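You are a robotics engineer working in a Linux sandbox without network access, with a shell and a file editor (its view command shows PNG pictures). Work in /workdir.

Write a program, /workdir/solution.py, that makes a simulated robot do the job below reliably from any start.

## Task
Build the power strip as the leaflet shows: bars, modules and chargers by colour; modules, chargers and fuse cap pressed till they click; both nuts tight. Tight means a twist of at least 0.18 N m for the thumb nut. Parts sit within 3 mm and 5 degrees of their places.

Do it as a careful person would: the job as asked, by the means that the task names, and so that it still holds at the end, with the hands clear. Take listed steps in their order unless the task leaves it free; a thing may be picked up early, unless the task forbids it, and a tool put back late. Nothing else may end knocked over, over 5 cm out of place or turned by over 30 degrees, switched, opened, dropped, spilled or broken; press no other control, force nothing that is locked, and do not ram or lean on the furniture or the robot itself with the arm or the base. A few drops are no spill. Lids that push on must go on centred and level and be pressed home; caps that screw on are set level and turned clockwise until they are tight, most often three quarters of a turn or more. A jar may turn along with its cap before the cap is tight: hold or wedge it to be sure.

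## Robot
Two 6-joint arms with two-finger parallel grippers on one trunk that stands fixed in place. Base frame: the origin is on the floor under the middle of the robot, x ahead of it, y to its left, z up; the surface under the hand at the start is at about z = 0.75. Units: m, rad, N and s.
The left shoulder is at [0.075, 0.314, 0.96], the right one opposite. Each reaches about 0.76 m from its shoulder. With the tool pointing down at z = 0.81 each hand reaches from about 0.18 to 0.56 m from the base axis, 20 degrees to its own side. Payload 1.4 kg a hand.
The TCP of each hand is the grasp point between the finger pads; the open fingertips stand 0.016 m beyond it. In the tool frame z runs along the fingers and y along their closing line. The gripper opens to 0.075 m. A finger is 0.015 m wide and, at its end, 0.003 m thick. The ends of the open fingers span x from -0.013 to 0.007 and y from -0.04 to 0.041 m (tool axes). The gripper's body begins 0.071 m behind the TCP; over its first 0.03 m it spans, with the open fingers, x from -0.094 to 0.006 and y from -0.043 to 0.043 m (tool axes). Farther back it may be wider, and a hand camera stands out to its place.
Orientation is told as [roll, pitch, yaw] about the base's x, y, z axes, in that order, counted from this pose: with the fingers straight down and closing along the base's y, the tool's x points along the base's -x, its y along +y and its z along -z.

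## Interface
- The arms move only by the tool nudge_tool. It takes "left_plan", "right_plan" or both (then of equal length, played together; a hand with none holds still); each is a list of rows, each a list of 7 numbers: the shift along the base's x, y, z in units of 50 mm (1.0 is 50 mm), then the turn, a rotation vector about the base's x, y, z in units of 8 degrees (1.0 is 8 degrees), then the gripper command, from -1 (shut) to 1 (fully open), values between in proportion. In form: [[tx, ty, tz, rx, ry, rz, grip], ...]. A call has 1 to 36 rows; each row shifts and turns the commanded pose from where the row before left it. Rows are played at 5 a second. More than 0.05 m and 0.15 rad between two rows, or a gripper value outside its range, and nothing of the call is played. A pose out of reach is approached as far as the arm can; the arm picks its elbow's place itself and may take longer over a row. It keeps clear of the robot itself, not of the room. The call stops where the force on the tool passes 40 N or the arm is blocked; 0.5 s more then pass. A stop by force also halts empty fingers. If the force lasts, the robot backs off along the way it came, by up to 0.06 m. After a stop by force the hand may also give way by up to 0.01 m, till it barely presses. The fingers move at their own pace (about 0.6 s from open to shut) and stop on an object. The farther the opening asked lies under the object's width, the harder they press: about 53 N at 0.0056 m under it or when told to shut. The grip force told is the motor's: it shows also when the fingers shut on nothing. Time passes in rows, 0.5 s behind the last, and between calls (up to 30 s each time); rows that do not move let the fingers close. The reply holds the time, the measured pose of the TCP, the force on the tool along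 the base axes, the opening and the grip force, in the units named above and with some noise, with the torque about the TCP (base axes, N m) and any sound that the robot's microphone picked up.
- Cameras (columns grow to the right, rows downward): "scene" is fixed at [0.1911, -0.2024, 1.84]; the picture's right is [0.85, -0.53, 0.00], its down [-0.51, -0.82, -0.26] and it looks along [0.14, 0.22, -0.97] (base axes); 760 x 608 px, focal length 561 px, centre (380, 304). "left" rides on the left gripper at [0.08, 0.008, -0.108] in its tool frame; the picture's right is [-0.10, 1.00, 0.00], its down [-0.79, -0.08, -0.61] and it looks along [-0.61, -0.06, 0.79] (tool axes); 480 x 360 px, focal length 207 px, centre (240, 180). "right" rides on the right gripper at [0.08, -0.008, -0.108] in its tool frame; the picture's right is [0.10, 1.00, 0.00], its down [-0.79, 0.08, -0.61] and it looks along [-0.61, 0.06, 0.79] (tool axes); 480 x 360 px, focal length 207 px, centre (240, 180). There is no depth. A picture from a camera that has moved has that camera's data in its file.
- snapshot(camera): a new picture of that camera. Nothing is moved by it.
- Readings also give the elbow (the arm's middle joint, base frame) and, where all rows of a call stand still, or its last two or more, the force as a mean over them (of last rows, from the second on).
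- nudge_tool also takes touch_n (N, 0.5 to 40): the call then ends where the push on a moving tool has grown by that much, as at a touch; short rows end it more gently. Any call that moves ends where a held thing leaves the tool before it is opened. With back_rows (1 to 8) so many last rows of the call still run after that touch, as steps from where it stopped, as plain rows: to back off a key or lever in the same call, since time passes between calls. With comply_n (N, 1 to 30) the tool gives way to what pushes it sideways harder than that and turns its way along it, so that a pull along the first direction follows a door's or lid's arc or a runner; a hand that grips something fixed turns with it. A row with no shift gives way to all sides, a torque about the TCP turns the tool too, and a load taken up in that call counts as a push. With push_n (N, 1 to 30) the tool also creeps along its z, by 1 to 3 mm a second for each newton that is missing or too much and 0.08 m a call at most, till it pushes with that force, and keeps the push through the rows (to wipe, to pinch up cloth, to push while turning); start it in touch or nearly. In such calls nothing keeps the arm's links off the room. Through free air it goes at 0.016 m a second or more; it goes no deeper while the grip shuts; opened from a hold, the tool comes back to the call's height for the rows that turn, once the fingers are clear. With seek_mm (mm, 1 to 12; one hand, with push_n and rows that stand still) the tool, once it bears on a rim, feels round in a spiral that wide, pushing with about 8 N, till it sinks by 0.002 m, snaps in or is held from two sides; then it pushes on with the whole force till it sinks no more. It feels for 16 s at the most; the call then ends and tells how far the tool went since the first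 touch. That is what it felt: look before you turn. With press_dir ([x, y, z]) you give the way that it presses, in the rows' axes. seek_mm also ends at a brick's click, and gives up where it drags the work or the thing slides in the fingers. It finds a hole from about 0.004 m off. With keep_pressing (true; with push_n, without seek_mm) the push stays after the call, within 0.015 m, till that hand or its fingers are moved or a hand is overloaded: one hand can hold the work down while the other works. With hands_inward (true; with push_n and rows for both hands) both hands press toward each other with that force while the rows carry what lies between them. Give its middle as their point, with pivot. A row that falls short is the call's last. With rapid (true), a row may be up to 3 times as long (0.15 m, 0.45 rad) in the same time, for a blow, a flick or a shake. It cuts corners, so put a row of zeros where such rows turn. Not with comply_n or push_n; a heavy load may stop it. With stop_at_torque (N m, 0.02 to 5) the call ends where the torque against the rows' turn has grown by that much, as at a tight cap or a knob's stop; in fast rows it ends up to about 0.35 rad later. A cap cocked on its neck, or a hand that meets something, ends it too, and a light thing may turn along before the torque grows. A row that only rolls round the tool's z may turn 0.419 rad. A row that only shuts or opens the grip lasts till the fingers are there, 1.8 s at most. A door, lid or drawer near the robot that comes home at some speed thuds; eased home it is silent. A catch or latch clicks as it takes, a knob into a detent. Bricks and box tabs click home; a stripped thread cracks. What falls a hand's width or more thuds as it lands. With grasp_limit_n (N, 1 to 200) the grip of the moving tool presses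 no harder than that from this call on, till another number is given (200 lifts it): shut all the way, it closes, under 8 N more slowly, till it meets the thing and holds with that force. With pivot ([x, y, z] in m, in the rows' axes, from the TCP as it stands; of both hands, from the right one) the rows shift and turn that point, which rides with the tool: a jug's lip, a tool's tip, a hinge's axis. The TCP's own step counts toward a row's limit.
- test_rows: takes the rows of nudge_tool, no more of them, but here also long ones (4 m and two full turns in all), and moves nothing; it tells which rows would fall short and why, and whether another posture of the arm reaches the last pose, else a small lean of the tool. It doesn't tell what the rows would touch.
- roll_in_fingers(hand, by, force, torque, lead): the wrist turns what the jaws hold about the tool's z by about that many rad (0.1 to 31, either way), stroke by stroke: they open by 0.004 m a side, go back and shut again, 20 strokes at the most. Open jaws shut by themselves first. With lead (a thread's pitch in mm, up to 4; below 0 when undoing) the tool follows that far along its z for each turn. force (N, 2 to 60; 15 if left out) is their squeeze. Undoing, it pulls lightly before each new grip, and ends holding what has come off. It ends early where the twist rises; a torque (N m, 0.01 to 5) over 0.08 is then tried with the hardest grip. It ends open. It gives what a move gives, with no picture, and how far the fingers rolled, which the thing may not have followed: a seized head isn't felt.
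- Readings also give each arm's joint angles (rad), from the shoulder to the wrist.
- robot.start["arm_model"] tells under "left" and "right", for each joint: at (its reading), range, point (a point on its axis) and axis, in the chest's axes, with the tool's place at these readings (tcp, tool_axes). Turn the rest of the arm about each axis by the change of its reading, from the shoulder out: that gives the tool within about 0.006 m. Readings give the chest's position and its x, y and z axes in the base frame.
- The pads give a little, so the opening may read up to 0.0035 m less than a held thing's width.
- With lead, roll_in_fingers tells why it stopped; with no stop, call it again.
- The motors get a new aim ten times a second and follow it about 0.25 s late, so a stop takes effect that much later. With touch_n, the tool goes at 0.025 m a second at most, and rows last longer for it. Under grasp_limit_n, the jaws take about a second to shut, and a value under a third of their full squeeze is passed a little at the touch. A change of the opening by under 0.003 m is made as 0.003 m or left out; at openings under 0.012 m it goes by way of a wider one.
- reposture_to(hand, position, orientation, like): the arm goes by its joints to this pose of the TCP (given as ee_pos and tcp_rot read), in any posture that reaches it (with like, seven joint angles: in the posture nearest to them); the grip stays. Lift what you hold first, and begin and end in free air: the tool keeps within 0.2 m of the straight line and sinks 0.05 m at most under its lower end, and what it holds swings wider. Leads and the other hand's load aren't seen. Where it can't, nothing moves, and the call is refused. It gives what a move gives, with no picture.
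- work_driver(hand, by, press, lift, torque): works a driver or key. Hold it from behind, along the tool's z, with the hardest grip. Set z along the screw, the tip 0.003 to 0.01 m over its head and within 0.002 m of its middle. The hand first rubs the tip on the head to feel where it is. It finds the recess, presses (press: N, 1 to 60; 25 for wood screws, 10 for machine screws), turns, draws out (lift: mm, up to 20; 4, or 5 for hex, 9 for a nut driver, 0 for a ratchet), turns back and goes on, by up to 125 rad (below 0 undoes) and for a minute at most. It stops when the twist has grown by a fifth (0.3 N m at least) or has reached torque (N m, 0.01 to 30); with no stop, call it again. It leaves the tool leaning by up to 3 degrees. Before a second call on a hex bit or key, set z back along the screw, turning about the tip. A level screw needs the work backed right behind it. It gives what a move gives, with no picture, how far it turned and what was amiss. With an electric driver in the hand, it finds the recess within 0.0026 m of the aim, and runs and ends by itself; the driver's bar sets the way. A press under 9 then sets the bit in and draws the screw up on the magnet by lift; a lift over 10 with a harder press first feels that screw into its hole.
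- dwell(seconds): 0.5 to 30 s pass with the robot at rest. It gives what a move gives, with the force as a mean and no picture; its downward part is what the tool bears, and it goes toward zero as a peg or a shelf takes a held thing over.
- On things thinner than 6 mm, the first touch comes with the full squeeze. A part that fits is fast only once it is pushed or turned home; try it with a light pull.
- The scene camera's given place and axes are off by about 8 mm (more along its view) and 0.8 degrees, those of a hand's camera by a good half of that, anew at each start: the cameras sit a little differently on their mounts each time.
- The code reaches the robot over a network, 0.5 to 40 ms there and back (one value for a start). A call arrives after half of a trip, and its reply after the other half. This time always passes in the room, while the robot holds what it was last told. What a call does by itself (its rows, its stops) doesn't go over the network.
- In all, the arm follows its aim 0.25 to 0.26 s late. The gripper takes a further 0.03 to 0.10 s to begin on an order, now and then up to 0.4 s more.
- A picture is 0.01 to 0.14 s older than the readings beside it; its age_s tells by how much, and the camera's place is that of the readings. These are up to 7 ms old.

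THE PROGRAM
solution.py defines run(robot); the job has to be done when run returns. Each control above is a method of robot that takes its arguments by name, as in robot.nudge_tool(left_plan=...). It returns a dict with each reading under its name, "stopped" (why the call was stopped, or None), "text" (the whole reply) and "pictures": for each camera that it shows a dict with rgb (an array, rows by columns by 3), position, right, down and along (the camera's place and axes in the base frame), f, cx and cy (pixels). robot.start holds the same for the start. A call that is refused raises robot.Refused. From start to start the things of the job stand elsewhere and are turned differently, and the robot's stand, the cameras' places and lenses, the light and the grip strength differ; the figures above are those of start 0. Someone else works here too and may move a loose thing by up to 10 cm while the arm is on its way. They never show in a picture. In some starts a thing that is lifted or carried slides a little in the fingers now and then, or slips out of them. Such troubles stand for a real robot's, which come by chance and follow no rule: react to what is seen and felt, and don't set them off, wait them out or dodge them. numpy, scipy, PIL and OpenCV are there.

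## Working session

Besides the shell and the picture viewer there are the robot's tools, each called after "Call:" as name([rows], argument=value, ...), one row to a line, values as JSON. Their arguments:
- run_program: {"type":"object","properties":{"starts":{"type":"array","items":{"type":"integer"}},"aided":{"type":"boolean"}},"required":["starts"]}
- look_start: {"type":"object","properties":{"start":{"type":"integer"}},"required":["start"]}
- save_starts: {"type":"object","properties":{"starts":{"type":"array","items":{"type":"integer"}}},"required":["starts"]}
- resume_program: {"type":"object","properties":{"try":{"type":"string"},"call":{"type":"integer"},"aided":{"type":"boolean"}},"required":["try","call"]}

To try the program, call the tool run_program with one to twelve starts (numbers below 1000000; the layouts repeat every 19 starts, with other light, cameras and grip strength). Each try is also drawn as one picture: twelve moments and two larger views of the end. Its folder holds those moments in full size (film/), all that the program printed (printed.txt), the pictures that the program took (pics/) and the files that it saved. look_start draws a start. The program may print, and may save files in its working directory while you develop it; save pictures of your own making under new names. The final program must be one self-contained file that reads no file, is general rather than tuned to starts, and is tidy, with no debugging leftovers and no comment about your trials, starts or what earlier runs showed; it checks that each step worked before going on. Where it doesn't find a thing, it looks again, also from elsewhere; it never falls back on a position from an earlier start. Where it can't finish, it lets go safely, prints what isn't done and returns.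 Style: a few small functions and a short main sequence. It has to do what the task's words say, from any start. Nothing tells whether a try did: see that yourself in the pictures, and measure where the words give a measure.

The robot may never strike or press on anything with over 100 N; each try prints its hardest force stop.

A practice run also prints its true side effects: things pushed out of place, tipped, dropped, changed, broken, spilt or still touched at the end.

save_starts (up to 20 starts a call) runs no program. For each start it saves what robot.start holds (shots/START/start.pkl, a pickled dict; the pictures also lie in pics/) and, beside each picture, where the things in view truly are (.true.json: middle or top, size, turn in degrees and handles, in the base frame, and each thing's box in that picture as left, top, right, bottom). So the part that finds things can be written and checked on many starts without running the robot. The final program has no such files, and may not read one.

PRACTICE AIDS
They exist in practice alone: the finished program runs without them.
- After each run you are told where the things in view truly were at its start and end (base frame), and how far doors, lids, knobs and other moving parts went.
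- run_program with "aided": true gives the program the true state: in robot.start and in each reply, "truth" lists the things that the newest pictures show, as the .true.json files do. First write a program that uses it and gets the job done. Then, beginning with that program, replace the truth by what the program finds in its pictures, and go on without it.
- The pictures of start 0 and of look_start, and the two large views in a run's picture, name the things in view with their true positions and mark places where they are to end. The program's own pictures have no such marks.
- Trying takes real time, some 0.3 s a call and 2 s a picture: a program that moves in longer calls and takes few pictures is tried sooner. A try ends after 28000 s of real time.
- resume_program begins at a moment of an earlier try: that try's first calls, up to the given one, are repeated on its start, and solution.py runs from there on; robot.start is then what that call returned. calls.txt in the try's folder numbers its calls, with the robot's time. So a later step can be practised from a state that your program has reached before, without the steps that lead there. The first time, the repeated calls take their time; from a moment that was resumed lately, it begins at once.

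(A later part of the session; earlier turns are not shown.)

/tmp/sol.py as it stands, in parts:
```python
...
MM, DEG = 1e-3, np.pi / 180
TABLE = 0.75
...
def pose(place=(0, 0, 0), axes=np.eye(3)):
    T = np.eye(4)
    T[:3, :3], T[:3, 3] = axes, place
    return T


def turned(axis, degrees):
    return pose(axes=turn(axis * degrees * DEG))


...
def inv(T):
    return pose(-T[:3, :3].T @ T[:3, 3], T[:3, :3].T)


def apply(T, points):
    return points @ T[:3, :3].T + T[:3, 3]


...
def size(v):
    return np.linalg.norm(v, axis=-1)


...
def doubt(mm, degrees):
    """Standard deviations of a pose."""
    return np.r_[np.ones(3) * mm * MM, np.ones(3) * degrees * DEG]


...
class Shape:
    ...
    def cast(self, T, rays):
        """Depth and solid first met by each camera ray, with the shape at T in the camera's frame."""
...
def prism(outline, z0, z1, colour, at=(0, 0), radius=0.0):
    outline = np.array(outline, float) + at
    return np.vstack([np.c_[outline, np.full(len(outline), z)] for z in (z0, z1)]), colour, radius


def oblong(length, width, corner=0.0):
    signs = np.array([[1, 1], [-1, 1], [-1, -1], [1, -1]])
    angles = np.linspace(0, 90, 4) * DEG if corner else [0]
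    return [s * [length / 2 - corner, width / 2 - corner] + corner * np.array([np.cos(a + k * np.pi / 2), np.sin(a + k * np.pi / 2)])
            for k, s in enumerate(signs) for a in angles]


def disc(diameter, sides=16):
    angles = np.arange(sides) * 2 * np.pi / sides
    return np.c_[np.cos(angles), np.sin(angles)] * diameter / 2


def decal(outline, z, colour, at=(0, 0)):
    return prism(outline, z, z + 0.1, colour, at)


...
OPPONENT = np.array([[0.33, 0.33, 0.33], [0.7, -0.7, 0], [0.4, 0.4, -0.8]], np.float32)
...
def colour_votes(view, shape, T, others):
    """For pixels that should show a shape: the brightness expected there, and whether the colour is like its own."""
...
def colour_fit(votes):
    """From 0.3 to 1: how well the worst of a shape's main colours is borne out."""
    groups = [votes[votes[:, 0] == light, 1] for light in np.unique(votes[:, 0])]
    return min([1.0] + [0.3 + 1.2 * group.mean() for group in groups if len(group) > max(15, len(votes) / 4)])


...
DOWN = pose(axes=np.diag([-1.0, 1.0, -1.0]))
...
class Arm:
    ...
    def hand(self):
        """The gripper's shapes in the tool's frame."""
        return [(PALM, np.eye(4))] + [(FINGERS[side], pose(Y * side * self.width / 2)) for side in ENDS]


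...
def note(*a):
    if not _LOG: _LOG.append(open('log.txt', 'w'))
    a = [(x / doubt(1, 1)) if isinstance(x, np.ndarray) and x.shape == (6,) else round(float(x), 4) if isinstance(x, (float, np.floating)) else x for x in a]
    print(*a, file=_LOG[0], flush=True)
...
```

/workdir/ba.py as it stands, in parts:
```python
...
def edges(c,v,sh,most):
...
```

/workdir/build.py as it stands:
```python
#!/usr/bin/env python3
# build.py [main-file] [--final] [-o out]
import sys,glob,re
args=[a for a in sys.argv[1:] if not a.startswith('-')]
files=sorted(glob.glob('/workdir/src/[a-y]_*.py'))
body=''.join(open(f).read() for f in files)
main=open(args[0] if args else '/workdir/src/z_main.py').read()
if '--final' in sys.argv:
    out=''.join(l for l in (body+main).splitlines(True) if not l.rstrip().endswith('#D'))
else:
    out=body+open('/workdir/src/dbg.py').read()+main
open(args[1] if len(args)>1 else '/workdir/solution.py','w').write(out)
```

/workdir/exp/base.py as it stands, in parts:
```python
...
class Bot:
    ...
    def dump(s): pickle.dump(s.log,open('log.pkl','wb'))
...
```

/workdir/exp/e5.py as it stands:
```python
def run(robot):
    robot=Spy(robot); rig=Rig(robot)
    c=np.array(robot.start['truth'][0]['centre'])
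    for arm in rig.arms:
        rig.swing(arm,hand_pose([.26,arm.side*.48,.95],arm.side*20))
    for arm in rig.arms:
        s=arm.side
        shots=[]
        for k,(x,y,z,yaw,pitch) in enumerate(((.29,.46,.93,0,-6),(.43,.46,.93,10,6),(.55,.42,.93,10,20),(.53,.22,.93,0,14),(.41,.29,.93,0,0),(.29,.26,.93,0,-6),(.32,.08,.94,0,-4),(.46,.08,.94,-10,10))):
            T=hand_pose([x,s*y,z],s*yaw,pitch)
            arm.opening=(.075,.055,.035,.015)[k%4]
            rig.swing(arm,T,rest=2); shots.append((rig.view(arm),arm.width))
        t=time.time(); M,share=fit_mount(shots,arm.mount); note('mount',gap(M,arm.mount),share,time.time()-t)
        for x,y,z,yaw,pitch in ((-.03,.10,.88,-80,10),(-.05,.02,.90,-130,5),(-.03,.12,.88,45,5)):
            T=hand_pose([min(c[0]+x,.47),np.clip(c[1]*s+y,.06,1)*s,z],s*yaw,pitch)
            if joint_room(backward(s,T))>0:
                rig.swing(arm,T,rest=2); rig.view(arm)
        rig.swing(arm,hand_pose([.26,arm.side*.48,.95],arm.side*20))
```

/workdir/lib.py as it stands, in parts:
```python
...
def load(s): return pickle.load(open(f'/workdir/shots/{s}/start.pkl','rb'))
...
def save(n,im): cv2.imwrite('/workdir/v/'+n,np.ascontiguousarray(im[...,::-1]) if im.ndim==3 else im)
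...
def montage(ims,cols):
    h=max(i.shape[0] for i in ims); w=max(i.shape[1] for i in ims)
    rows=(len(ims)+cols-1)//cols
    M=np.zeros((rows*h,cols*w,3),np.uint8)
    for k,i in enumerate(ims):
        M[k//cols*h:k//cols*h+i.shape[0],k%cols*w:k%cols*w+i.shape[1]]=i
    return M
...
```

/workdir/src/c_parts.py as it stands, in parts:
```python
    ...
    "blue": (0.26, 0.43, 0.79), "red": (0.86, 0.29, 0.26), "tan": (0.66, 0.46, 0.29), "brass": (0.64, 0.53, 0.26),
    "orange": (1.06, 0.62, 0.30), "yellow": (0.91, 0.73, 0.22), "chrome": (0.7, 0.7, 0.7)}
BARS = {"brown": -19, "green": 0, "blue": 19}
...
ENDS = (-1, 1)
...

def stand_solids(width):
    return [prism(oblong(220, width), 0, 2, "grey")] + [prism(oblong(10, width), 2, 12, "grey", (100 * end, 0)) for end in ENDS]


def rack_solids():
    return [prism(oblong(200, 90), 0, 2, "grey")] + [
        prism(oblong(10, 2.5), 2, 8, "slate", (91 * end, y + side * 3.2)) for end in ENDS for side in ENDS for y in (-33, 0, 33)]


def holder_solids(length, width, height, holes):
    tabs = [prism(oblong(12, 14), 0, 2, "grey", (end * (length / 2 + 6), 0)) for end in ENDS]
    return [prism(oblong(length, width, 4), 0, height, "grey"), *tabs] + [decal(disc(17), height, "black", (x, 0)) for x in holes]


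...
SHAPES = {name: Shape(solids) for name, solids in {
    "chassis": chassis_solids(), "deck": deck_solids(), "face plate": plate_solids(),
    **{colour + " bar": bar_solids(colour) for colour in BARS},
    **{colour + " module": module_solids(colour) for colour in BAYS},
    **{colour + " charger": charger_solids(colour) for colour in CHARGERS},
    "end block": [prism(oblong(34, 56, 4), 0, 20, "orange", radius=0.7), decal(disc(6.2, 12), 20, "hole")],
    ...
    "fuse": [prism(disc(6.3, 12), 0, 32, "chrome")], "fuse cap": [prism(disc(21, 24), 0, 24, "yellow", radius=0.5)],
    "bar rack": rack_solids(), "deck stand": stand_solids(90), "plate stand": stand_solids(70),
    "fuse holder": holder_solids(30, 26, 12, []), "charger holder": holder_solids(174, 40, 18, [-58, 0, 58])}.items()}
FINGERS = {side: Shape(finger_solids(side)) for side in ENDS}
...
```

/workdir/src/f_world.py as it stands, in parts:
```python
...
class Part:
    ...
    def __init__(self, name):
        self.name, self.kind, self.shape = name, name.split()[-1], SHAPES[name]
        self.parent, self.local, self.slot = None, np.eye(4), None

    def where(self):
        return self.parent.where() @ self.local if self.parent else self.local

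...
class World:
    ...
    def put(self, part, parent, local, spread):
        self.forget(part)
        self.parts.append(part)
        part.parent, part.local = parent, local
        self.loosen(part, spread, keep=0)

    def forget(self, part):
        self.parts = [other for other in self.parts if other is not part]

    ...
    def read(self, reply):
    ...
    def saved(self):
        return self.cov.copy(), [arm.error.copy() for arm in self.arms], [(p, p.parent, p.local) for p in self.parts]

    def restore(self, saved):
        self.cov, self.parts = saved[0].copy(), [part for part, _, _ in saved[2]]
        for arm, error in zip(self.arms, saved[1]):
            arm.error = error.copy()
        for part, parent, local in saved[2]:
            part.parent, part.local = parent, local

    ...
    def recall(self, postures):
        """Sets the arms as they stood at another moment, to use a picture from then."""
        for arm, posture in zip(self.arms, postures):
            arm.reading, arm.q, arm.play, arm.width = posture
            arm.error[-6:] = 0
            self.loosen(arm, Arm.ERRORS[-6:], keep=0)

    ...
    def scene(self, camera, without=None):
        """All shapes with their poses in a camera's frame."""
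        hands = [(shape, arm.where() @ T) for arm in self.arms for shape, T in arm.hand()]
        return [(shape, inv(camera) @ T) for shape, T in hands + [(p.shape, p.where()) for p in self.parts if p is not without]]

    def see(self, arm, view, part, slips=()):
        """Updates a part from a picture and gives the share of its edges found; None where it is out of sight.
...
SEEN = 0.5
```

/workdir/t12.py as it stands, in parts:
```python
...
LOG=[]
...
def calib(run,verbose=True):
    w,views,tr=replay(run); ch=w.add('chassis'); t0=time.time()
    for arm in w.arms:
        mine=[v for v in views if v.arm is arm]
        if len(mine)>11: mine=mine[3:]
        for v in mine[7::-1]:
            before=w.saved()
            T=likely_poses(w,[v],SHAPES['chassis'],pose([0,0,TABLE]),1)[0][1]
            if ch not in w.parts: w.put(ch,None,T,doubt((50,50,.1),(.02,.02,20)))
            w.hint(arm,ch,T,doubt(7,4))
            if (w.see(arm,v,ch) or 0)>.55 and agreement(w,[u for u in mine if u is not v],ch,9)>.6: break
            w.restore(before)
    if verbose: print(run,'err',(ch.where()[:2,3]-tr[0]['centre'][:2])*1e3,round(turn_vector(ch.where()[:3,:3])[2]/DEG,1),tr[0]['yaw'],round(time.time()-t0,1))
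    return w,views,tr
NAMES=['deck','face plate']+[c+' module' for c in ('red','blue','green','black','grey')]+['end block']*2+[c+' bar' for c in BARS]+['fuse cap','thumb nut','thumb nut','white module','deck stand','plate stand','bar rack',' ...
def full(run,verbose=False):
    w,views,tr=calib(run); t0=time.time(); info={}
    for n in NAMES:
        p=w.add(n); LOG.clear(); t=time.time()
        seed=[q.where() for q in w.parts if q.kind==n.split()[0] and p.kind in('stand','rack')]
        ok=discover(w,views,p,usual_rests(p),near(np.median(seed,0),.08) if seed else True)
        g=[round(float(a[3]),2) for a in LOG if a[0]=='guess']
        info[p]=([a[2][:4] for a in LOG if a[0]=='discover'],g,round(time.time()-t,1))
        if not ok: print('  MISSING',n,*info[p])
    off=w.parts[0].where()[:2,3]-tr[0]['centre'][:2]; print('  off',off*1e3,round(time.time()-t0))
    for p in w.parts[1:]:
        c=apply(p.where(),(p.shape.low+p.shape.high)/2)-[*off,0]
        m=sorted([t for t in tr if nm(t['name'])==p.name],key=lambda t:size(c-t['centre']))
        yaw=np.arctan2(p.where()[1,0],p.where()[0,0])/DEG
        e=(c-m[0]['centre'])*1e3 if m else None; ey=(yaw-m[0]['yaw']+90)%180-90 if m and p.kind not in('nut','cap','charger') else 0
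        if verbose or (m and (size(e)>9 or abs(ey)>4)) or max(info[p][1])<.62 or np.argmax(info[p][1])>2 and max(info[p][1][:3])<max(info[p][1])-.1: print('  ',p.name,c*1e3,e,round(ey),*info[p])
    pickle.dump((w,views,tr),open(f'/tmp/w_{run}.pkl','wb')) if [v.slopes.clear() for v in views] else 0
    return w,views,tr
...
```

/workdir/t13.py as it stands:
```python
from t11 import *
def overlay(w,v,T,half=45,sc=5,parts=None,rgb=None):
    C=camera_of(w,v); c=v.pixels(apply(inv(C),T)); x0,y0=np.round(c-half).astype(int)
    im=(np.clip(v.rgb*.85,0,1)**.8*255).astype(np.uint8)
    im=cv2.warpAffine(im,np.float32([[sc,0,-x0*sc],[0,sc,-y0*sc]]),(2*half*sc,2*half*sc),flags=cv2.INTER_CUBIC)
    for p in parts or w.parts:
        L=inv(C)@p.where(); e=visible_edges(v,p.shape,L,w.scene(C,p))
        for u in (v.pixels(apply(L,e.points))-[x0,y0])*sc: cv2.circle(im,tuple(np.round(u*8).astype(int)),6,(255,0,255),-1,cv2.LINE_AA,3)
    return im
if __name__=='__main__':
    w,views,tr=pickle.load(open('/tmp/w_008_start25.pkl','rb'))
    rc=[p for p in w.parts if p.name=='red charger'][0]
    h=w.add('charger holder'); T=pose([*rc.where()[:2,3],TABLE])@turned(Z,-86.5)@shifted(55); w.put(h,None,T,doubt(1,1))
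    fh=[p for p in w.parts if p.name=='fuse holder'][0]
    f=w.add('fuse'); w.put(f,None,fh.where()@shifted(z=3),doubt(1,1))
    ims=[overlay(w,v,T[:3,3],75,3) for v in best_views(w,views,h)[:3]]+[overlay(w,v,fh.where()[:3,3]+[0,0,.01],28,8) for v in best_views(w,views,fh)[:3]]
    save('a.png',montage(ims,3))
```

View /workdir/v/b.png

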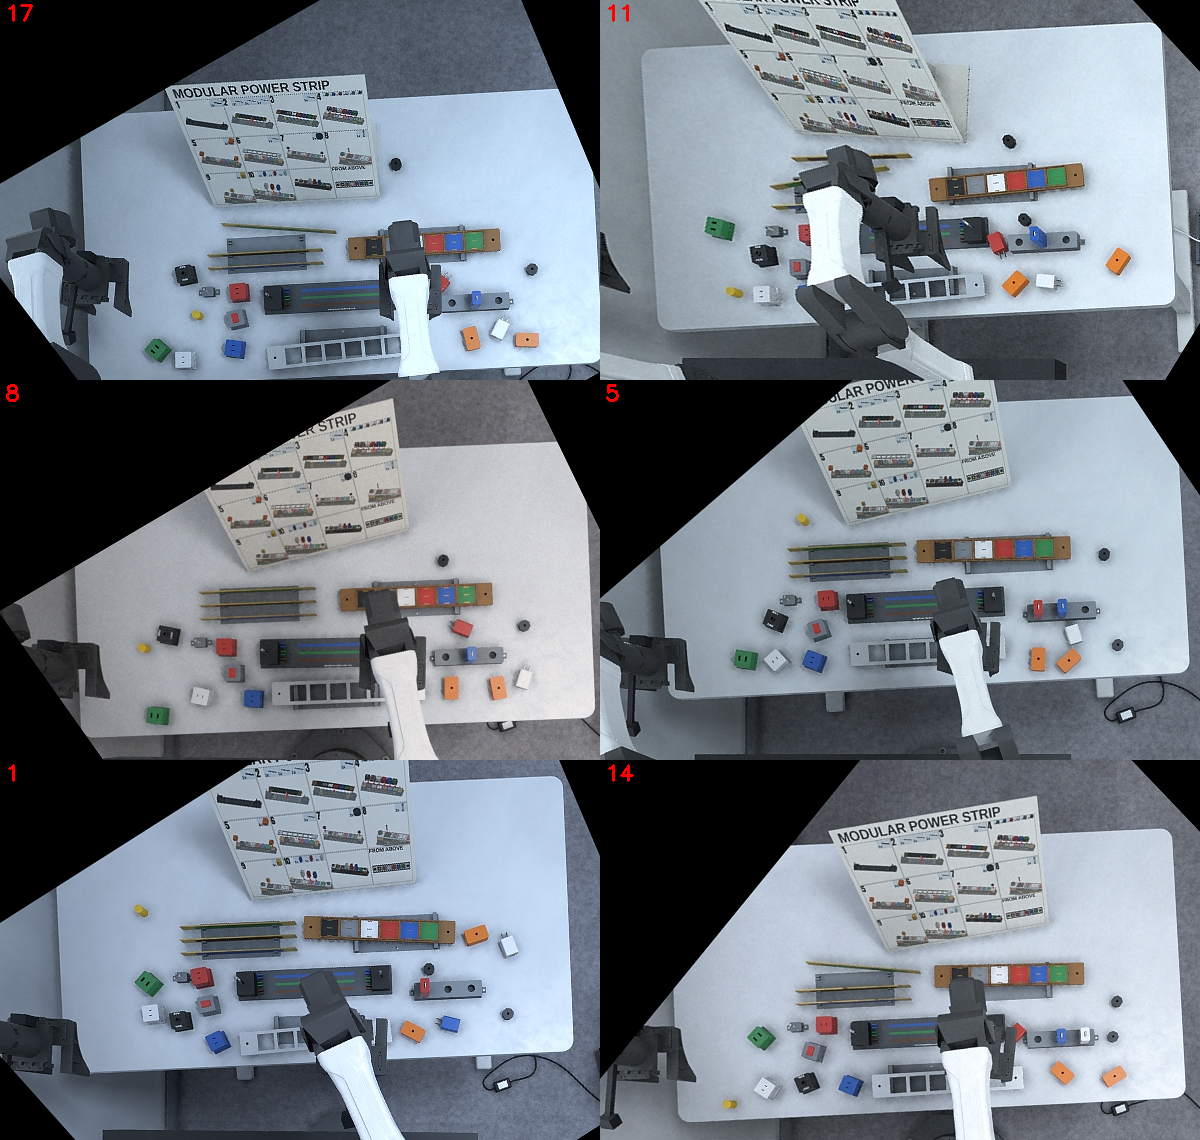

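```bash
cd /workdir && python3 - <<'E'
p='src/c_parts.py'; s=open(p).read()
a=s.index('def stand_solids'); b=s.index('def holder_solids')
s=s[:a]+'''def leaflet_foot_solids():
    """What the leaning leaflet's lowest row looks like when laid onto the table."""
    lines = [decal(oblong(3, 428), 1, "slate", (x, 0)) for x in (0, 11)]
    drawings = [decal(oblong(5, 90), 1, "grey", (x, y)) for x in (45, 60, 75, 90) for y in (-152, -51, 51, 152)]
    return [prism(oblong(100, 428), 0, 1, "paper", (50, 0)), *lines, *drawings]


'''+s[b:]
s=s.replace('''    "bar rack": rack_solids(), "deck stand": stand_solids(90), "plate stand": stand_solids(70),
''','''    "leaflet": [(np.array([(x, 214 * end, z) for x, z in ((0, 0), (175, 303), (200, 0)) for end in ENDS]), "paper", 0)],
    "leaflet foot": leaflet_foot_solids(),
''').replace('"chrome": (0.7, 0.7, 0.7)}','"chrome": (0.7, 0.7, 0.7), "paper": (0.8, 0.8, 0.76)}')
open(p,'w').write(s)
E
cat > src/h_find.py <<'E'
# ---------------------------------------------------------------- finding things

CELL, BLANK = 2.5 * MM, 0.9
GRID = np.stack(np.meshgrid(0.08 + np.arange(360) * CELL, np.arange(600) * CELL - 0.73, indexing="ij"), -1)


def camera_of(world, view):
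    world.recall(view.postures)
    return view.arm.where() @ view.arm.mount


def uncovered(view, scene, margin):
    """A mask of the pixels that lie clear of the scene's shapes."""
    mask = np.ones(view.extent[::-1], np.uint8)
    for shape, T in scene:
        points = apply(T, shape.points)
        pixels = np.int32(view.pixels(points).round())
        for index in np.unique(shape.owner[points[:, 2] > 0.02]):
            cv2.fillConvexPoly(mask, cv2.convexHull(pixels[(shape.owner == index) & (points[:, 2] > 0.02)]), 0)
    return cv2.erode(mask, np.ones((2 * margin + 1,) * 2))


def clarity(world, view, points):
    """Pixels of a grid of points in a view, and how well it shows them."""
    camera = camera_of(world, view)
    if view.free is None:
        free = uncovered(view, [(shape, inv(view.arm.mount) @ T) for shape, T in view.arm.hand()], 8)
        free[int(0.8 * len(free)):] = 0
        view.free = np.minimum(cv2.distanceTransform(np.pad(free, 1), cv2.DIST_L2, 3)[1:-1, 1:-1] / 20, 1) ** 2
    local = apply(np.float32(inv(camera)), np.float32(points))
    pixels = np.float32(view.pixels(local))
    shown = cv2.remap(view.free, pixels, None, cv2.INTER_LINEAR) * (local[..., 2] > 0.03)
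    return pixels, np.float32(shown * np.maximum((camera[2, 3] - points[..., 2]) * 0.25 / (local ** 2).sum(-1), 0) ** 3)


def features(image):
    """Brightness, tint and the strength of sharp edges."""
    slope = np.hypot(*[cv2.Sobel(image[..., 0], -1, k, 1 - k) for k in (0, 1)]) / 4
    return np.dstack([0.6 * (image[..., 0] - BLANK), image[..., 1:] / (image[..., :1] + 0.15), 0.25 * np.tanh(np.maximum(slope - 0.015, 0) * 14)])


def overview(world, views, height, masks=None):
    """The views' features laid onto a level plane; nil where none shows it, and where the masks cover it."""
    points = np.dstack([GRID, np.full(GRID.shape[:2], height)])
    total, weights = 0, 1e-3
    for view in views:
        pixels, weight = clarity(world, view, points)
        open_weight = weight * (cv2.remap(masks[view], pixels, None, cv2.INTER_NEAREST) if masks else 1)
        total = total + features(cv2.remap(view.image, pixels, None, cv2.INTER_LINEAR)) * open_weight[..., None]
        weights = weights + (0.9 * open_weight + 0.1 * weight)[..., None]
    return total / weights


def stamp(shape, rest, height):
    """How a resting shape shows in an overview, with a rim of table, and a weight for each cell as last channel."""
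    reach = int(size(apply(rest, shape.corners)[:, :2]).max() / CELL) + 8
    cells = np.stack(np.meshgrid(*[np.arange(-reach, reach + 0.1, 0.5) * CELL] * 2, indexing="ij"), -1)
    layers = []
    for slope in disc(0.9, 6):
        eye = pose([*slope, height + 1]) @ DOWN
        rays = apply(inv(eye), np.c_[cells.reshape(-1, 2), np.full(cells[..., 0].size, height)])
        depth, solid = [a.reshape(cells.shape[:2]) for a in shape.cast(inv(eye) @ rest, rays)]
        level = np.minimum(*[np.abs(depth - np.roll(depth, step, (0, 1))) for step in ENDS]) < 0.1 * MM
        colours = np.where(depth[..., None] < 9, shape.colours[solid] * (0.65 + 0.35 * level[..., None]), BLANK)
        layer = cv2.GaussianBlur(np.float32(np.dstack([colours @ OPPONENT.T, depth < 9])), (0, 0), 0.8)[::2, ::2]
        layers.append(np.dstack([features(layer[..., :3]), layer[..., 3]]))
    image = np.mean(layers, 0)
    image[..., -1] += cv2.dilate(np.float32(image[..., -1] > 0.4), np.ones((9, 9))) * 0.4
    return image


def likely_poses(world, views, shape, rest, region=True, masks=None):
    """The poses at which the views look most like the resting shape, each after its score."""
    levels = apply(rest, shape.body)[:, 2]
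    height = levels.max() - (0.5 if np.ptp(shape.body, axis=0)[1] < 5 * MM else 0.1) * np.ptp(levels)
    image, pattern = overview(world, views, height, masks), stamp(shape, rest, height)
    middle = len(pattern) // 2
    symmetric = np.abs(pattern - pattern[::-1, ::-1])[..., :3].max() < 0.1
    best, best_yaw = np.zeros((2, *image.shape[:2]), np.float32)
    spectra = fft.rfft2(np.roll([*cv2.split(image), (image ** 2).sum(2)], middle, (1, 2)))
    for yaw in np.arange(0, 180 if symmetric else 360, np.clip(300 / middle - 2.5, 2, 15)):
        spin = cv2.getRotationMatrix2D((middle, middle), yaw, 1)
        *wanted, weight = [cv2.warpAffine(channel, spin, channel.shape) for channel in cv2.split(pattern)]
        weight /= weight.sum()
        tint = (wanted * weight).sum((1, 2), keepdims=True)
        means = fft.irfft2(spectra * fft.rfft2(weight, best.shape).conj())
        match = fft.irfft2((spectra[:-1] * fft.rfft2((wanted - tint) * weight, best.shape).conj()).sum(0))
        scatter = means[-1] - (means[:-1] ** 2).sum(0) + (weight * (wanted - tint) ** 2).sum()
        score = 2 * match / (scatter + ((means[:-1] - tint) ** 2).sum(0)) * region
        best_yaw[score > best], best = yaw, np.maximum(best, score)
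    peaks = np.argwhere((best > 0) & (best == cv2.dilate(best, np.ones((9, 9)))))
    peaks = peaks[np.argsort(-best[tuple(peaks.T)])[:20]]
    return [(best[i, j], pose([*GRID[i, j], 0]) @ turned(Z, best_yaw[i, j]) @ rest) for i, j in peaks]


def lying(shape, axes=np.eye(4), height=0.0):
    """The pose of a shape so turned that rests this many millimetres over the table."""
    return pose(Z * (TABLE + height * MM - apply(axes, shape.corners)[:, 2].min())) @ axes


def lying_doubt(part, mm, degrees):
    return doubt((mm, mm, 0.8), (1.5, 0.4, degrees / 4) if part.long else (1.5, 1.5, degrees))


def usual_rests(part):
    upright = np.eye(4)
    ways = {"deck": [(upright, 12)], "plate": [(upright, 12)], "fuse": [(upright, 3)],
            "bar": [(upright, 1.5), (turned(X, 90), 0)], "charger": [(upright, 2), (turned(Y, 90), 0)]}
    return [lying(part.shape, *way) for way in ways.get(part.kind, [(upright, 0)])]


def best_views(world, views, part):
    corners = apply(part.where(), part.shape.corners)
    return sorted(views, key=lambda view: -(clarity(world, view, corners[None])[1] ** 0.2).mean())


def agreement(world, views, part, count):
    """Fits a part to the views that show it best, and tells how well its edges and colours are borne out."""
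    views, shares, votes = best_views(world, views, part)[:count + 2], [], [np.zeros((0, 2))]
    for view in views:
        world.recall(view.postures)
        share = world.see(view.arm, view, part)
        shares += [] if share is None else [share]
        if len(shares) == count or (len(shares) >= 2 and max(shares) < 0.35):
            break
    for view in views if sum(shares) > SEEN else []:
        camera = camera_of(world, view)
        votes.append(colour_votes(view, part.shape, inv(camera) @ part.where(), world.scene(camera, part)))
    return sum(shares) / max(len(shares), min(2, len(views))) * colour_fit(np.vstack(votes))


def overlaps(world, part, T):
    middle, margin = apply(T, part.shape.body.mean(0)), np.ptp(part.shape.body, axis=0).min() / 3
    inner = [(apply(inv(other.where()), middle), other.shape.body) for other in world.parts if other is not part]
    return any(((point > body.min(0) - margin) & (point < body.max(0) + margin)).all() for point, body in inner)


def settle_on(world, views, part, guesses, spread):
    """Puts a part where the best of the guesses leads; it counts as not found if none fits the views."""
    world.forget(part)
    before = best = world.saved()
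    record = SEEN
    for T in guesses:
        world.restore(before)
        world.put(part, None, T, spread)
        share = agreement(world, views, part, 4)
        note("guess", part.name, T[:3, 3] * 1e3, share)  #D
        if share > record:
            record, best = share, world.saved()
    world.restore(best)
    return part in world.parts


def unknown(world, views):
    return {view: uncovered(view, world.scene(camera_of(world, view)), 1) for view in views}


def discover(world, views, part, rests, region):
    world.forget(part)
    masks = unknown(world, views)
    guesses = []
    for rest in rests:
        found = [guess for guess in likely_poses(world, views, part.shape, rest, region, masks) if not overlaps(world, part, guess[1])]
        guesses += [T for score, T in found[:5] if score > found[0][0] - 0.15]
        note("discover", part.name, [round(float(g[0]), 2) for g in found[:5]])  #D
    quarters = (0, 90) if part.kind == "module" else (0,)
    return settle_on(world, views, part, [T @ turned(Z, yaw) for T in guesses for yaw in quarters], lying_doubt(part, 5, 10))


def table_top(world, views):
    """A mask of the cells that lie on the table."""
    image = overview(world, views, TABLE)
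    plain = cv2.erode(np.uint8((image[..., 0] > -0.2) & (image[..., 0] != 0) & (image[..., 3] < 0.1)), np.ones((5, 5)))
    _, labels, stats, _ = cv2.connectedComponentsWithStats(plain)
    hull = cv2.convexHull(cv2.findNonZero(np.uint8(labels == 1 + stats[1:, 4].argmax())))
    return cv2.fillConvexPoly(plain * 0, np.int32(cv2.boxPoints(cv2.minAreaRect(hull))), 1) > 0


E
python3 - <<'E'
p='/workdir/src/f_world.py'; s=open(p).read()
s=s.replace("        self.parent, self.local, self.slot = None, np.eye(4), None","        self.parent, self.local, self.slot, self.long = None, np.eye(4), None, self.shape.high[0] > 0.06")
open(p,'w').write(s)
s=open('/workdir/t12.py').read()
s=s.replace("pose([0,0,TABLE]),1)","pose([0,0,TABLE]))")
a=s.index("        seed=["); b=s.index("        g=[round")
s=s[:a]+"        ok=discover(w,views,p,usual_rests(p),top) if n!='leaflet' else leaf(w,views,p,top)\n"+s[b:]
s=s.replace("'thumb nut','thumb nut','white module','deck stand','plate stand','bar rack',","'leaflet','thumb nut','thumb nut','white module',")
s=s.replace("def full(","""def leaf(w,views,p,top):
    f=SHAPES['leaflet foot']; c=likely_poses(w,views,f,lying(f),cv2.erode(np.uint8(top),np.ones((31,31)))>0,unknown(w,views)); w.put(p,None,c[0][1],doubt(1,1)); LOG.append(('guess',0,0,1)); print('  leaflet',[round(float(a),2) for a,_ in c[:3]]); return True
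def full(""").replace("info={}","info={}; top=table_top(w,views)")
s=s.replace(" or np.argmax(info[p][1])>2 and max(info[p][1][:3])<max(info[p][1])-.1","").replace("(m and (size(e)>9","(m and (len(m)>1 or p.kind!='nut') and (size(e)>9")
s=s.replace("    pickle.dump((w","""    a=np.ascontiguousarray(np.uint8(np.clip(overview(w,views,TABLE+.005)[::-1,::-1,[0,0,0]]/.6+BLANK,0,1)*220)); a[~top[::-1,::-1],1]//=2
    for p in w.parts:
        c=apply(p.where(),p.shape.corners); cv2.polylines(a,[cv2.convexHull(np.int32(np.c_[599.5-(c[:,1]+.73)/CELL,359.5-(c[:,0]-.08)/CELL]))],True,(255,0,0))
    save(f'det_{run}.png',a)
    pickle.dump((w""")
open('/workdir/t12.py','w').write(s)
E
cd /workdir; export OMP_NUM_THREADS=1 OPENBLAS_NUM_THREADS=1; time timeout 570 python3 t12.py
```

```text
007_start19 err [0.9 2. ] -87.0 -87.0 9.9
  MISSING green module [[0.18, 0.18, 0.15, 0.14]] [0.22, 0.22, 0.1, 0.11, 0.11, 0.11, 0.07, 0.11, 0.16, 0.24] 2.2
  MISSING fuse cap [[0.42, 0.38, 0.31, 0.25]] [0.27, 0.25, 0.1] 1.1
  leaflet [0.19, 0.19, 0.18]
  MISSING white module [[0.29, 0.27, 0.27, 0.24]] [0.37, 0.36, 0.17, 0.18, 0.36, 0.36, 0.31, 0.18, 0.11, 0.11] 2.6
  off [2.4 1.5] 53
   blue bar [542.5 -74.6 761. ] [  79.5 -384.6   -0. ] 1 [[0.42, 0.41, 0.41, 0.4], [0.57, 0.21, 0.19, 0.17]] [0.12, 0.13, 0.78, 0.12, 0.12, 0.26] 5.4
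007_start20 err [7.8 2.5] -86.9 -87.0 9.9
  MISSING blue bar [[0.51, 0.5, 0.5, 0.5], [0.68, 0.2, 0.2, 0.19]] [0.11, 0.11, 0.11, 0.1, 0.1, 0.43] 4.8
  leaflet [0.19, 0.19, 0.17]
  off [8.6 5.6] 53
007_start22 err [-1.4  1.4] -86.7 -87.0 9.1
  MISSING green module [[0.14, 0.14, 0.13, 0.13]] [0.22, 0.2, 0.09, 0.23, 0.19, 0.14, 0.14, 0.15, 0.08, 0.09] 1.9
  MISSING black module [[0.42, 0.38, 0.35, 0.35]] [0.22, 0.22, 0.33, 0.28, 0.34, 0.36, 0.33, 0.33, 0.45, 0.45] 2.6
  MISSING fuse cap [[0.34, 0.26, 0.22, 0.2]] [0.04, 0.09, 0.09, 0.12] 1.2
  leaflet [0.19, 0.19, 0.19]
  MISSING white module [[0.27, 0.27, 0.25, 0.24]] [0.19, 0.25, 0.3, 0.31, 0.17, 0.18, 0.29, 0.29, 0.14, 0.15] 2.4
  MISSING fuse holder [[0.47, 0.46, 0.46, 0.45]] [0.24, 0.2, 0.25, 0.2, 0.39] 1.6
  off [-1.5 -3. ] 55
   blue bar [513.9 211.7 760. ] [ 0.9  1.7 -1. ] 0 [[0.43, 0.43, 0.41, 0.41], [0.51, 0.18, 0.17, 0.15]] [0.12, 0.12, 0.11, 0.6, 0.09, 0.35] 4.8
007_start26 err [8.6 1.5] 94.7 95.0 16.0
  MISSING end block [[0.61, 0.17, 0.15, 0.15]] [0.16] 1.1
  MISSING end block [[0.61, 0.17, 0.15, 0.15]] [0.16] 1.1
  leaflet [0.19, 0.18, 0.17]
  MISSING thumb nut [[0.6, 0.58, 0.57, 0.54]] [0.24, 0.24, 0.22, 0.39, 0.26] 1.4
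  MISSING thumb nut [[0.6, 0.58, 0.57, 0.54]] [0.24, 0.24, 0.22, 0.39, 0.26] 1.4
  MISSING blue charger [[0.15, 0.14, 0.13, 0.13], [0.11, 0.1, 0.1, 0.09]] [0.22, 0.22, 0.08, 0.09, 0.25, 0.1, 0.13, 0.14, 0.12, 0.13] 3.4
  MISSING charger holder [[0.36, 0.33, 0.29, 0.29]] [0.31, 0.31, 0.26, 0.27, 0.28] 2.0
  MISSING white charger [[0.36, 0.35, 0.34, 0.33], [0.44, 0.42, 0.41, 0.4]] [0.37, 0.26, 0.26, 0.24, 0.2, 0.25, 0.31, 0.41, 0.25, 0.34] 3.5
  off [7.1 5.9] 54
008_start24 err [15.1 -2.2] -87.1 -87.0 9.4
  MISSING blue bar [[0.45, 0.44, 0.43, 0.42], [0.61, 0.2, 0.19, 0.18]] [0.14, 0.11, 0.1, 0.1, 0.12, 0.25] 4.3
  leaflet [0.21, 0.2, 0.2]
  MISSING white module [[0.28, 0.26, 0.25, 0.24]] [0.43, 0.41, 0.2, 0.2, 0.17, 0.14, 0.16, 0.16, 0.25, 0.22] 2.1
  MISSING charger holder [[0.36, 0.35, 0.31, 0.31]] [0.29, 0.25, 0.24, 0.19, 0.43] 2.1
  MISSING fuse holder [[0.5, 0.46, 0.45, 0.42]] [0.34, 0.21, 0.26, 0.11, 0.25] 1.2
  off [15.8 -4.6] 46
   red charger [ 515.6 -360.3  781.5] None 0 [[0.74, 0.13, 0.11, 0.1], [0.5, 0.5, 0.45, 0.44]] [0.59, 0.24, 0.18, 0.22, 0.23] 2.0
008_start25 err [-4.7  4. ] -86.5 -87.0 9.3
  leaflet [0.21, 0.21, 0.21]
  off [-5.7  4.3] 47
   blue bar [512.9 211.9 760.3] [-0.1  1.9 -0.7] 0 [[0.44, 0.41, 0.4, 0.39], [0.45, 0.21, 0.2, 0.2]] [0.58, 0.16, 0.13, 0.16, 0.13, 0.35] 4.9
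   charger holder [ 421.2 -297.3  760. ] None 0 [[0.33, 0.32, 0.32, 0.31]] [0.26, 0.3, 0.5, 0.22, 0.41] 2.2
008_start27 err [-3.8 -2. ] -88.5 -88.0 9.1
  leaflet [0.2, 0.18, 0.18]
  off [-4.3 -1.4] 47
   blue bar [512.8 111.2 759.8] [-0.2  1.2 -1.2] 0 [[0.43, 0.43, 0.42, 0.42], [0.48, 0.22, 0.22, 0.19]] [0.54, 0.13, 0.08, 0.09, 0.12, 0.25] 4.9
   thumb nut [932.8  72.3 758.8] [273.8 421.3   0.8] 0 [[0.6, 0.6, 0.56, 0.52]] [0.26, 0.31, 0.22, 0.2, 0.55] 1.1
008_start28 err [ 8.5 -2.4] -87.3 -87.0 9.9
  MISSING deck [[0.36, 0.33, 0.28, 0.27]] [0.13, 0.12, 0.27, 0.12, 0.08] 5.2
  MISSING end block [[0.2, 0.2, 0.2, 0.19]] [0.21, 0.21, 0.19, 0.24, 0.16] 1.2
  MISSING end block [[0.2, 0.2, 0.2, 0.19]] [0.21, 0.21, 0.19, 0.24, 0.16] 1.2
  MISSING blue bar [[0.4, 0.39, 0.38, 0.35], [0.67, 0.23, 0.2, 0.19]] [0.11, 0.11, 0.13, 0.14, 0.09, 0.37] 4.5
  leaflet [0.2, 0.18, 0.17]
  MISSING thumb nut [[0.53, 0.51, 0.45, 0.41]] [0.11, 0.12, 0.12, 0.19, 0.26] 1.0
  MISSING thumb nut [[0.53, 0.51, 0.45, 0.41]] [0.11, 0.12, 0.12, 0.19, 0.26] 1.0
  MISSING red charger [[0.23, 0.11, 0.11, 0.09], [0.14, 0.13, 0.13, 0.13]] [0.09, 0.07, 0.13, 0.09, 0.1, 0.1, 0.18, 0.08, 0.21] 2.7
  MISSING blue charger [[0.24, 0.16, 0.12, 0.12], [0.15, 0.15, 0.13, 0.13]] [0.11, 0.23, 0.13, 0.2, 0.23, 0.22, 0.13, 0.21, 0.0, 0.17] 2.7
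  MISSING charger holder [[0.33, 0.29, 0.29, 0.29]] [0.21, 0.25, 0.29, 0.29, 0.29] 2.0
  off [12.1 -1.3] 49
   fuse holder [497.9 358.9 755.8] None 0 [[0.46, 0.41, 0.37, 0.36]] [0.54, 0.37, 0.46, 0.36, 0.46] 1.4
   white charger [723.5  58.1 759.6] None 0 [[0.34, 0.34, 0.29, 0.27], [0.4, 0.37, 0.37, 0.35]] [0.2, 0.3, 0.19, 0.26, 0.34, 0.42, 0.56, 0.47, 0.33, 0.26] 2.9
008_start29 err [5.4 0.6] -87.1 -87.0 9.7
  MISSING end block [[0.57, 0.27, 0.19, 0.17]] [0.15] 0.8
  MISSING blue bar [[0.46, 0.46, 0.45, 0.44], [0.64, 0.34, 0.22, 0.22]] [0.11, 0.1, 0.1, 0.1, 0.09, 0.19] 4.2
  leaflet [0.18, 0.18, 0.17]
  off [ 5.2 -1.3] 45
008_start30 err [3.2 1.4] -86.9 -87.0 9.8
  MISSING red module [[0.72, 0.52, 0.48, 0.48]] [0.38, 0.36] 1.1
  MISSING green module [[0.2, 0.2, 0.18, 0.17]] [0.18, 0.18, 0.21, 0.21, 0.13, 0.11, 0.16, 0.21, 0.08, 0.24] 1.8
  MISSING black module [[0.47, 0.45, 0.41, 0.38]] [0.22, 0.23, 0.18, 0.21, 0.22, 0.2, 0.44, 0.41, 0.11, 0.07] 2.0
  MISSING grey module [[0.37, 0.36, 0.36, 0.35]] [0.23, 0.25, 0.19, 0.19, 0.24, 0.1, 0.22, 0.2, 0.1, 0.22] 1.8
  MISSING blue bar [[0.47, 0.45, 0.44, 0.44], [0.59, 0.26, 0.19, 0.18]] [0.11, 0.09, 0.11, 0.08, 0.09, 0.22] 4.1
  MISSING fuse cap [[0.35, 0.27, 0.26, 0.25]] [0.25, 0.09, 0.08, 0.06, 0.09] 1.1
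  leaflet [0.23, 0.22, 0.22]
  MISSING white module [[0.31, 0.25, 0.24, 0.24]] [0.4, 0.38, 0.31, 0.28, 0.16, 0.24, 0.27, 0.27, 0.25, 0.28] 2.2
  MISSING fuse holder [[0.46, 0.46, 0.46, 0.45]] [0.27, 0.26, 0.12, 0.22, 0.25] 1.2
  off [ 5.4 -1.7] 49
   thumb nut [793.3 -70.7 758.6] [267.3 246.3   0.6] 0 [[0.66, 0.63, 0.57, 0.55]] [0.32, 0.24, 0.24, 0.24, 0.55] 1.1
008_start33 err [-1.   2.3] -87.0 -87.0 9.0
  leaflet [0.22, 0.21, 0.19]
  MISSING charger holder [[0.34, 0.34, 0.33, 0.33]] [0.16, 0.3, 0.29, 0.35, 0.3] 1.9
  off [-1.2  3.3] 45
   blue bar [512.5 111.5 760.1] [-0.5  1.5 -0.9] 0 [[0.41, 0.41, 0.39, 0.37], [0.5, 0.26, 0.22, 0.19]] [0.55, 0.1, 0.1, 0.14, 0.11, 0.34] 4.5
008_start36 err [-0.1  3.7] -86.4 -87.0 8.4
  leaflet [0.21, 0.2, 0.2]
  MISSING thumb nut [[0.6, 0.59, 0.54, 0.52]] [0.37, 0.22, 0.38, 0.19, 0.23] 1.3
  MISSING blue charger [[0.62, 0.21, 0.17, 0.16], [0.57, 0.56, 0.12, 0.12]] [0.19, 0.26, 0.31] 2.0
  off [0.5 3.7] 44
   deck [ 518.2 -288.3  767.6] [ 2.2 -1.3  1.6] 1 [[0.91, 0.38, 0.33, 0.32]] [0.58] 4.1
   blue bar [460.8 112.6 760.1] [-2.2  2.6 -0.9] 0 [[0.48, 0.42, 0.41, 0.41], [0.4, 0.23, 0.18, 0.18]] [0.53, 0.1, 0.09, 0.1, 0.1, 0.38] 4.2
008_start37 err [ 8.2 -0.2] -86.8 -87.0 10.3
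  MISSING end block [[0.23, 0.19, 0.19, 0.17]] [0.24, 0.25, 0.21, 0.15, 0.16] 1.2
  MISSING end block [[0.23, 0.19, 0.19, 0.17]] [0.24, 0.25, 0.21, 0.15, 0.16] 1.2
  MISSING blue bar [[0.53, 0.52, 0.52, 0.51], [0.67, 0.23, 0.22, 0.22]] [0.1, 0.1, 0.11, 0.11, 0.11, 0.45] 4.9
  leaflet [0.2, 0.19, 0.19]
  MISSING thumb nut [[0.54, 0.53, 0.53, 0.5]] [0.22, 0.23, 0.21, 0.24, 0.3] 1.1
  MISSING thumb nut [[0.54, 0.53, 0.53, 0.5]] [0.22, 0.23, 0.21, 0.24, 0.3] 1.1
  MISSING red charger [[0.1, 0.07, 0.07, 0.06], [0.13, 0.13, 0.12, 0.12]] [0.15, 0.16, 0.06, 0.08, 0.21, 0.23, 0.12, 0.19, 0.09, 0.18] 2.8
  MISSING blue charger [[0.24, 0.22, 0.21, 0.14], [0.17, 0.16, 0.16, 0.15]] [0.14, 0.23, 0.14, 0.08, 0.08, 0.21, 0.09, 0.18, 0.17, 0.21] 2.9
  MISSING white charger [[0.33, 0.33, 0.33, 0.32], [0.37, 0.35, 0.35, 0.35]] [0.23, 0.35, 0.29, 0.19, 0.27, 0.24, 0.33, 0.19, 0.19, 0.21] 2.8
  off [9.2 9.7] 48
   charger holder [408.5 -11.8 760.5] None 0 [[0.24, 0.22, 0.2, 0.2]] [0.41, 0.6, 0.3, 0.57, 0.15] 2.1
real	7m4.529s
user	12m58.859s
sys	0m14.387s
```

```bash
cd /workdir && python3 -c "
from lib import *
save('a.png',montage([cv2.imread('v/det_%s.png'%r)[...,::-1] for r in ('007_start19','008_start28','008_start25','008_start36')],2))"
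cat > t17.py <<'E'
from t13 import *
ims=[]
for run,n in (('008_start29','blue bar'),('008_start29','end block'),('008_start30','red module')):
    w,views,tr=pickle.load(open(f'/tmp/t_{run}.pkl','rb'))
    for p in w.parts: p.shape=SHAPES[p.name]
    for v in views: v.free=None
    p=[p for p in w.parts if p.name==n][0]
    ims+=[overlay(w,v,p.where()[:3,3],*((110,2) if 'bar' in n else (44,5)),[p])[60:380] for v in best_views(w,views,p)[:3]]
save('b.png',montage(ims,3))
E
python3 t17.py
```

```text
(no output)
```

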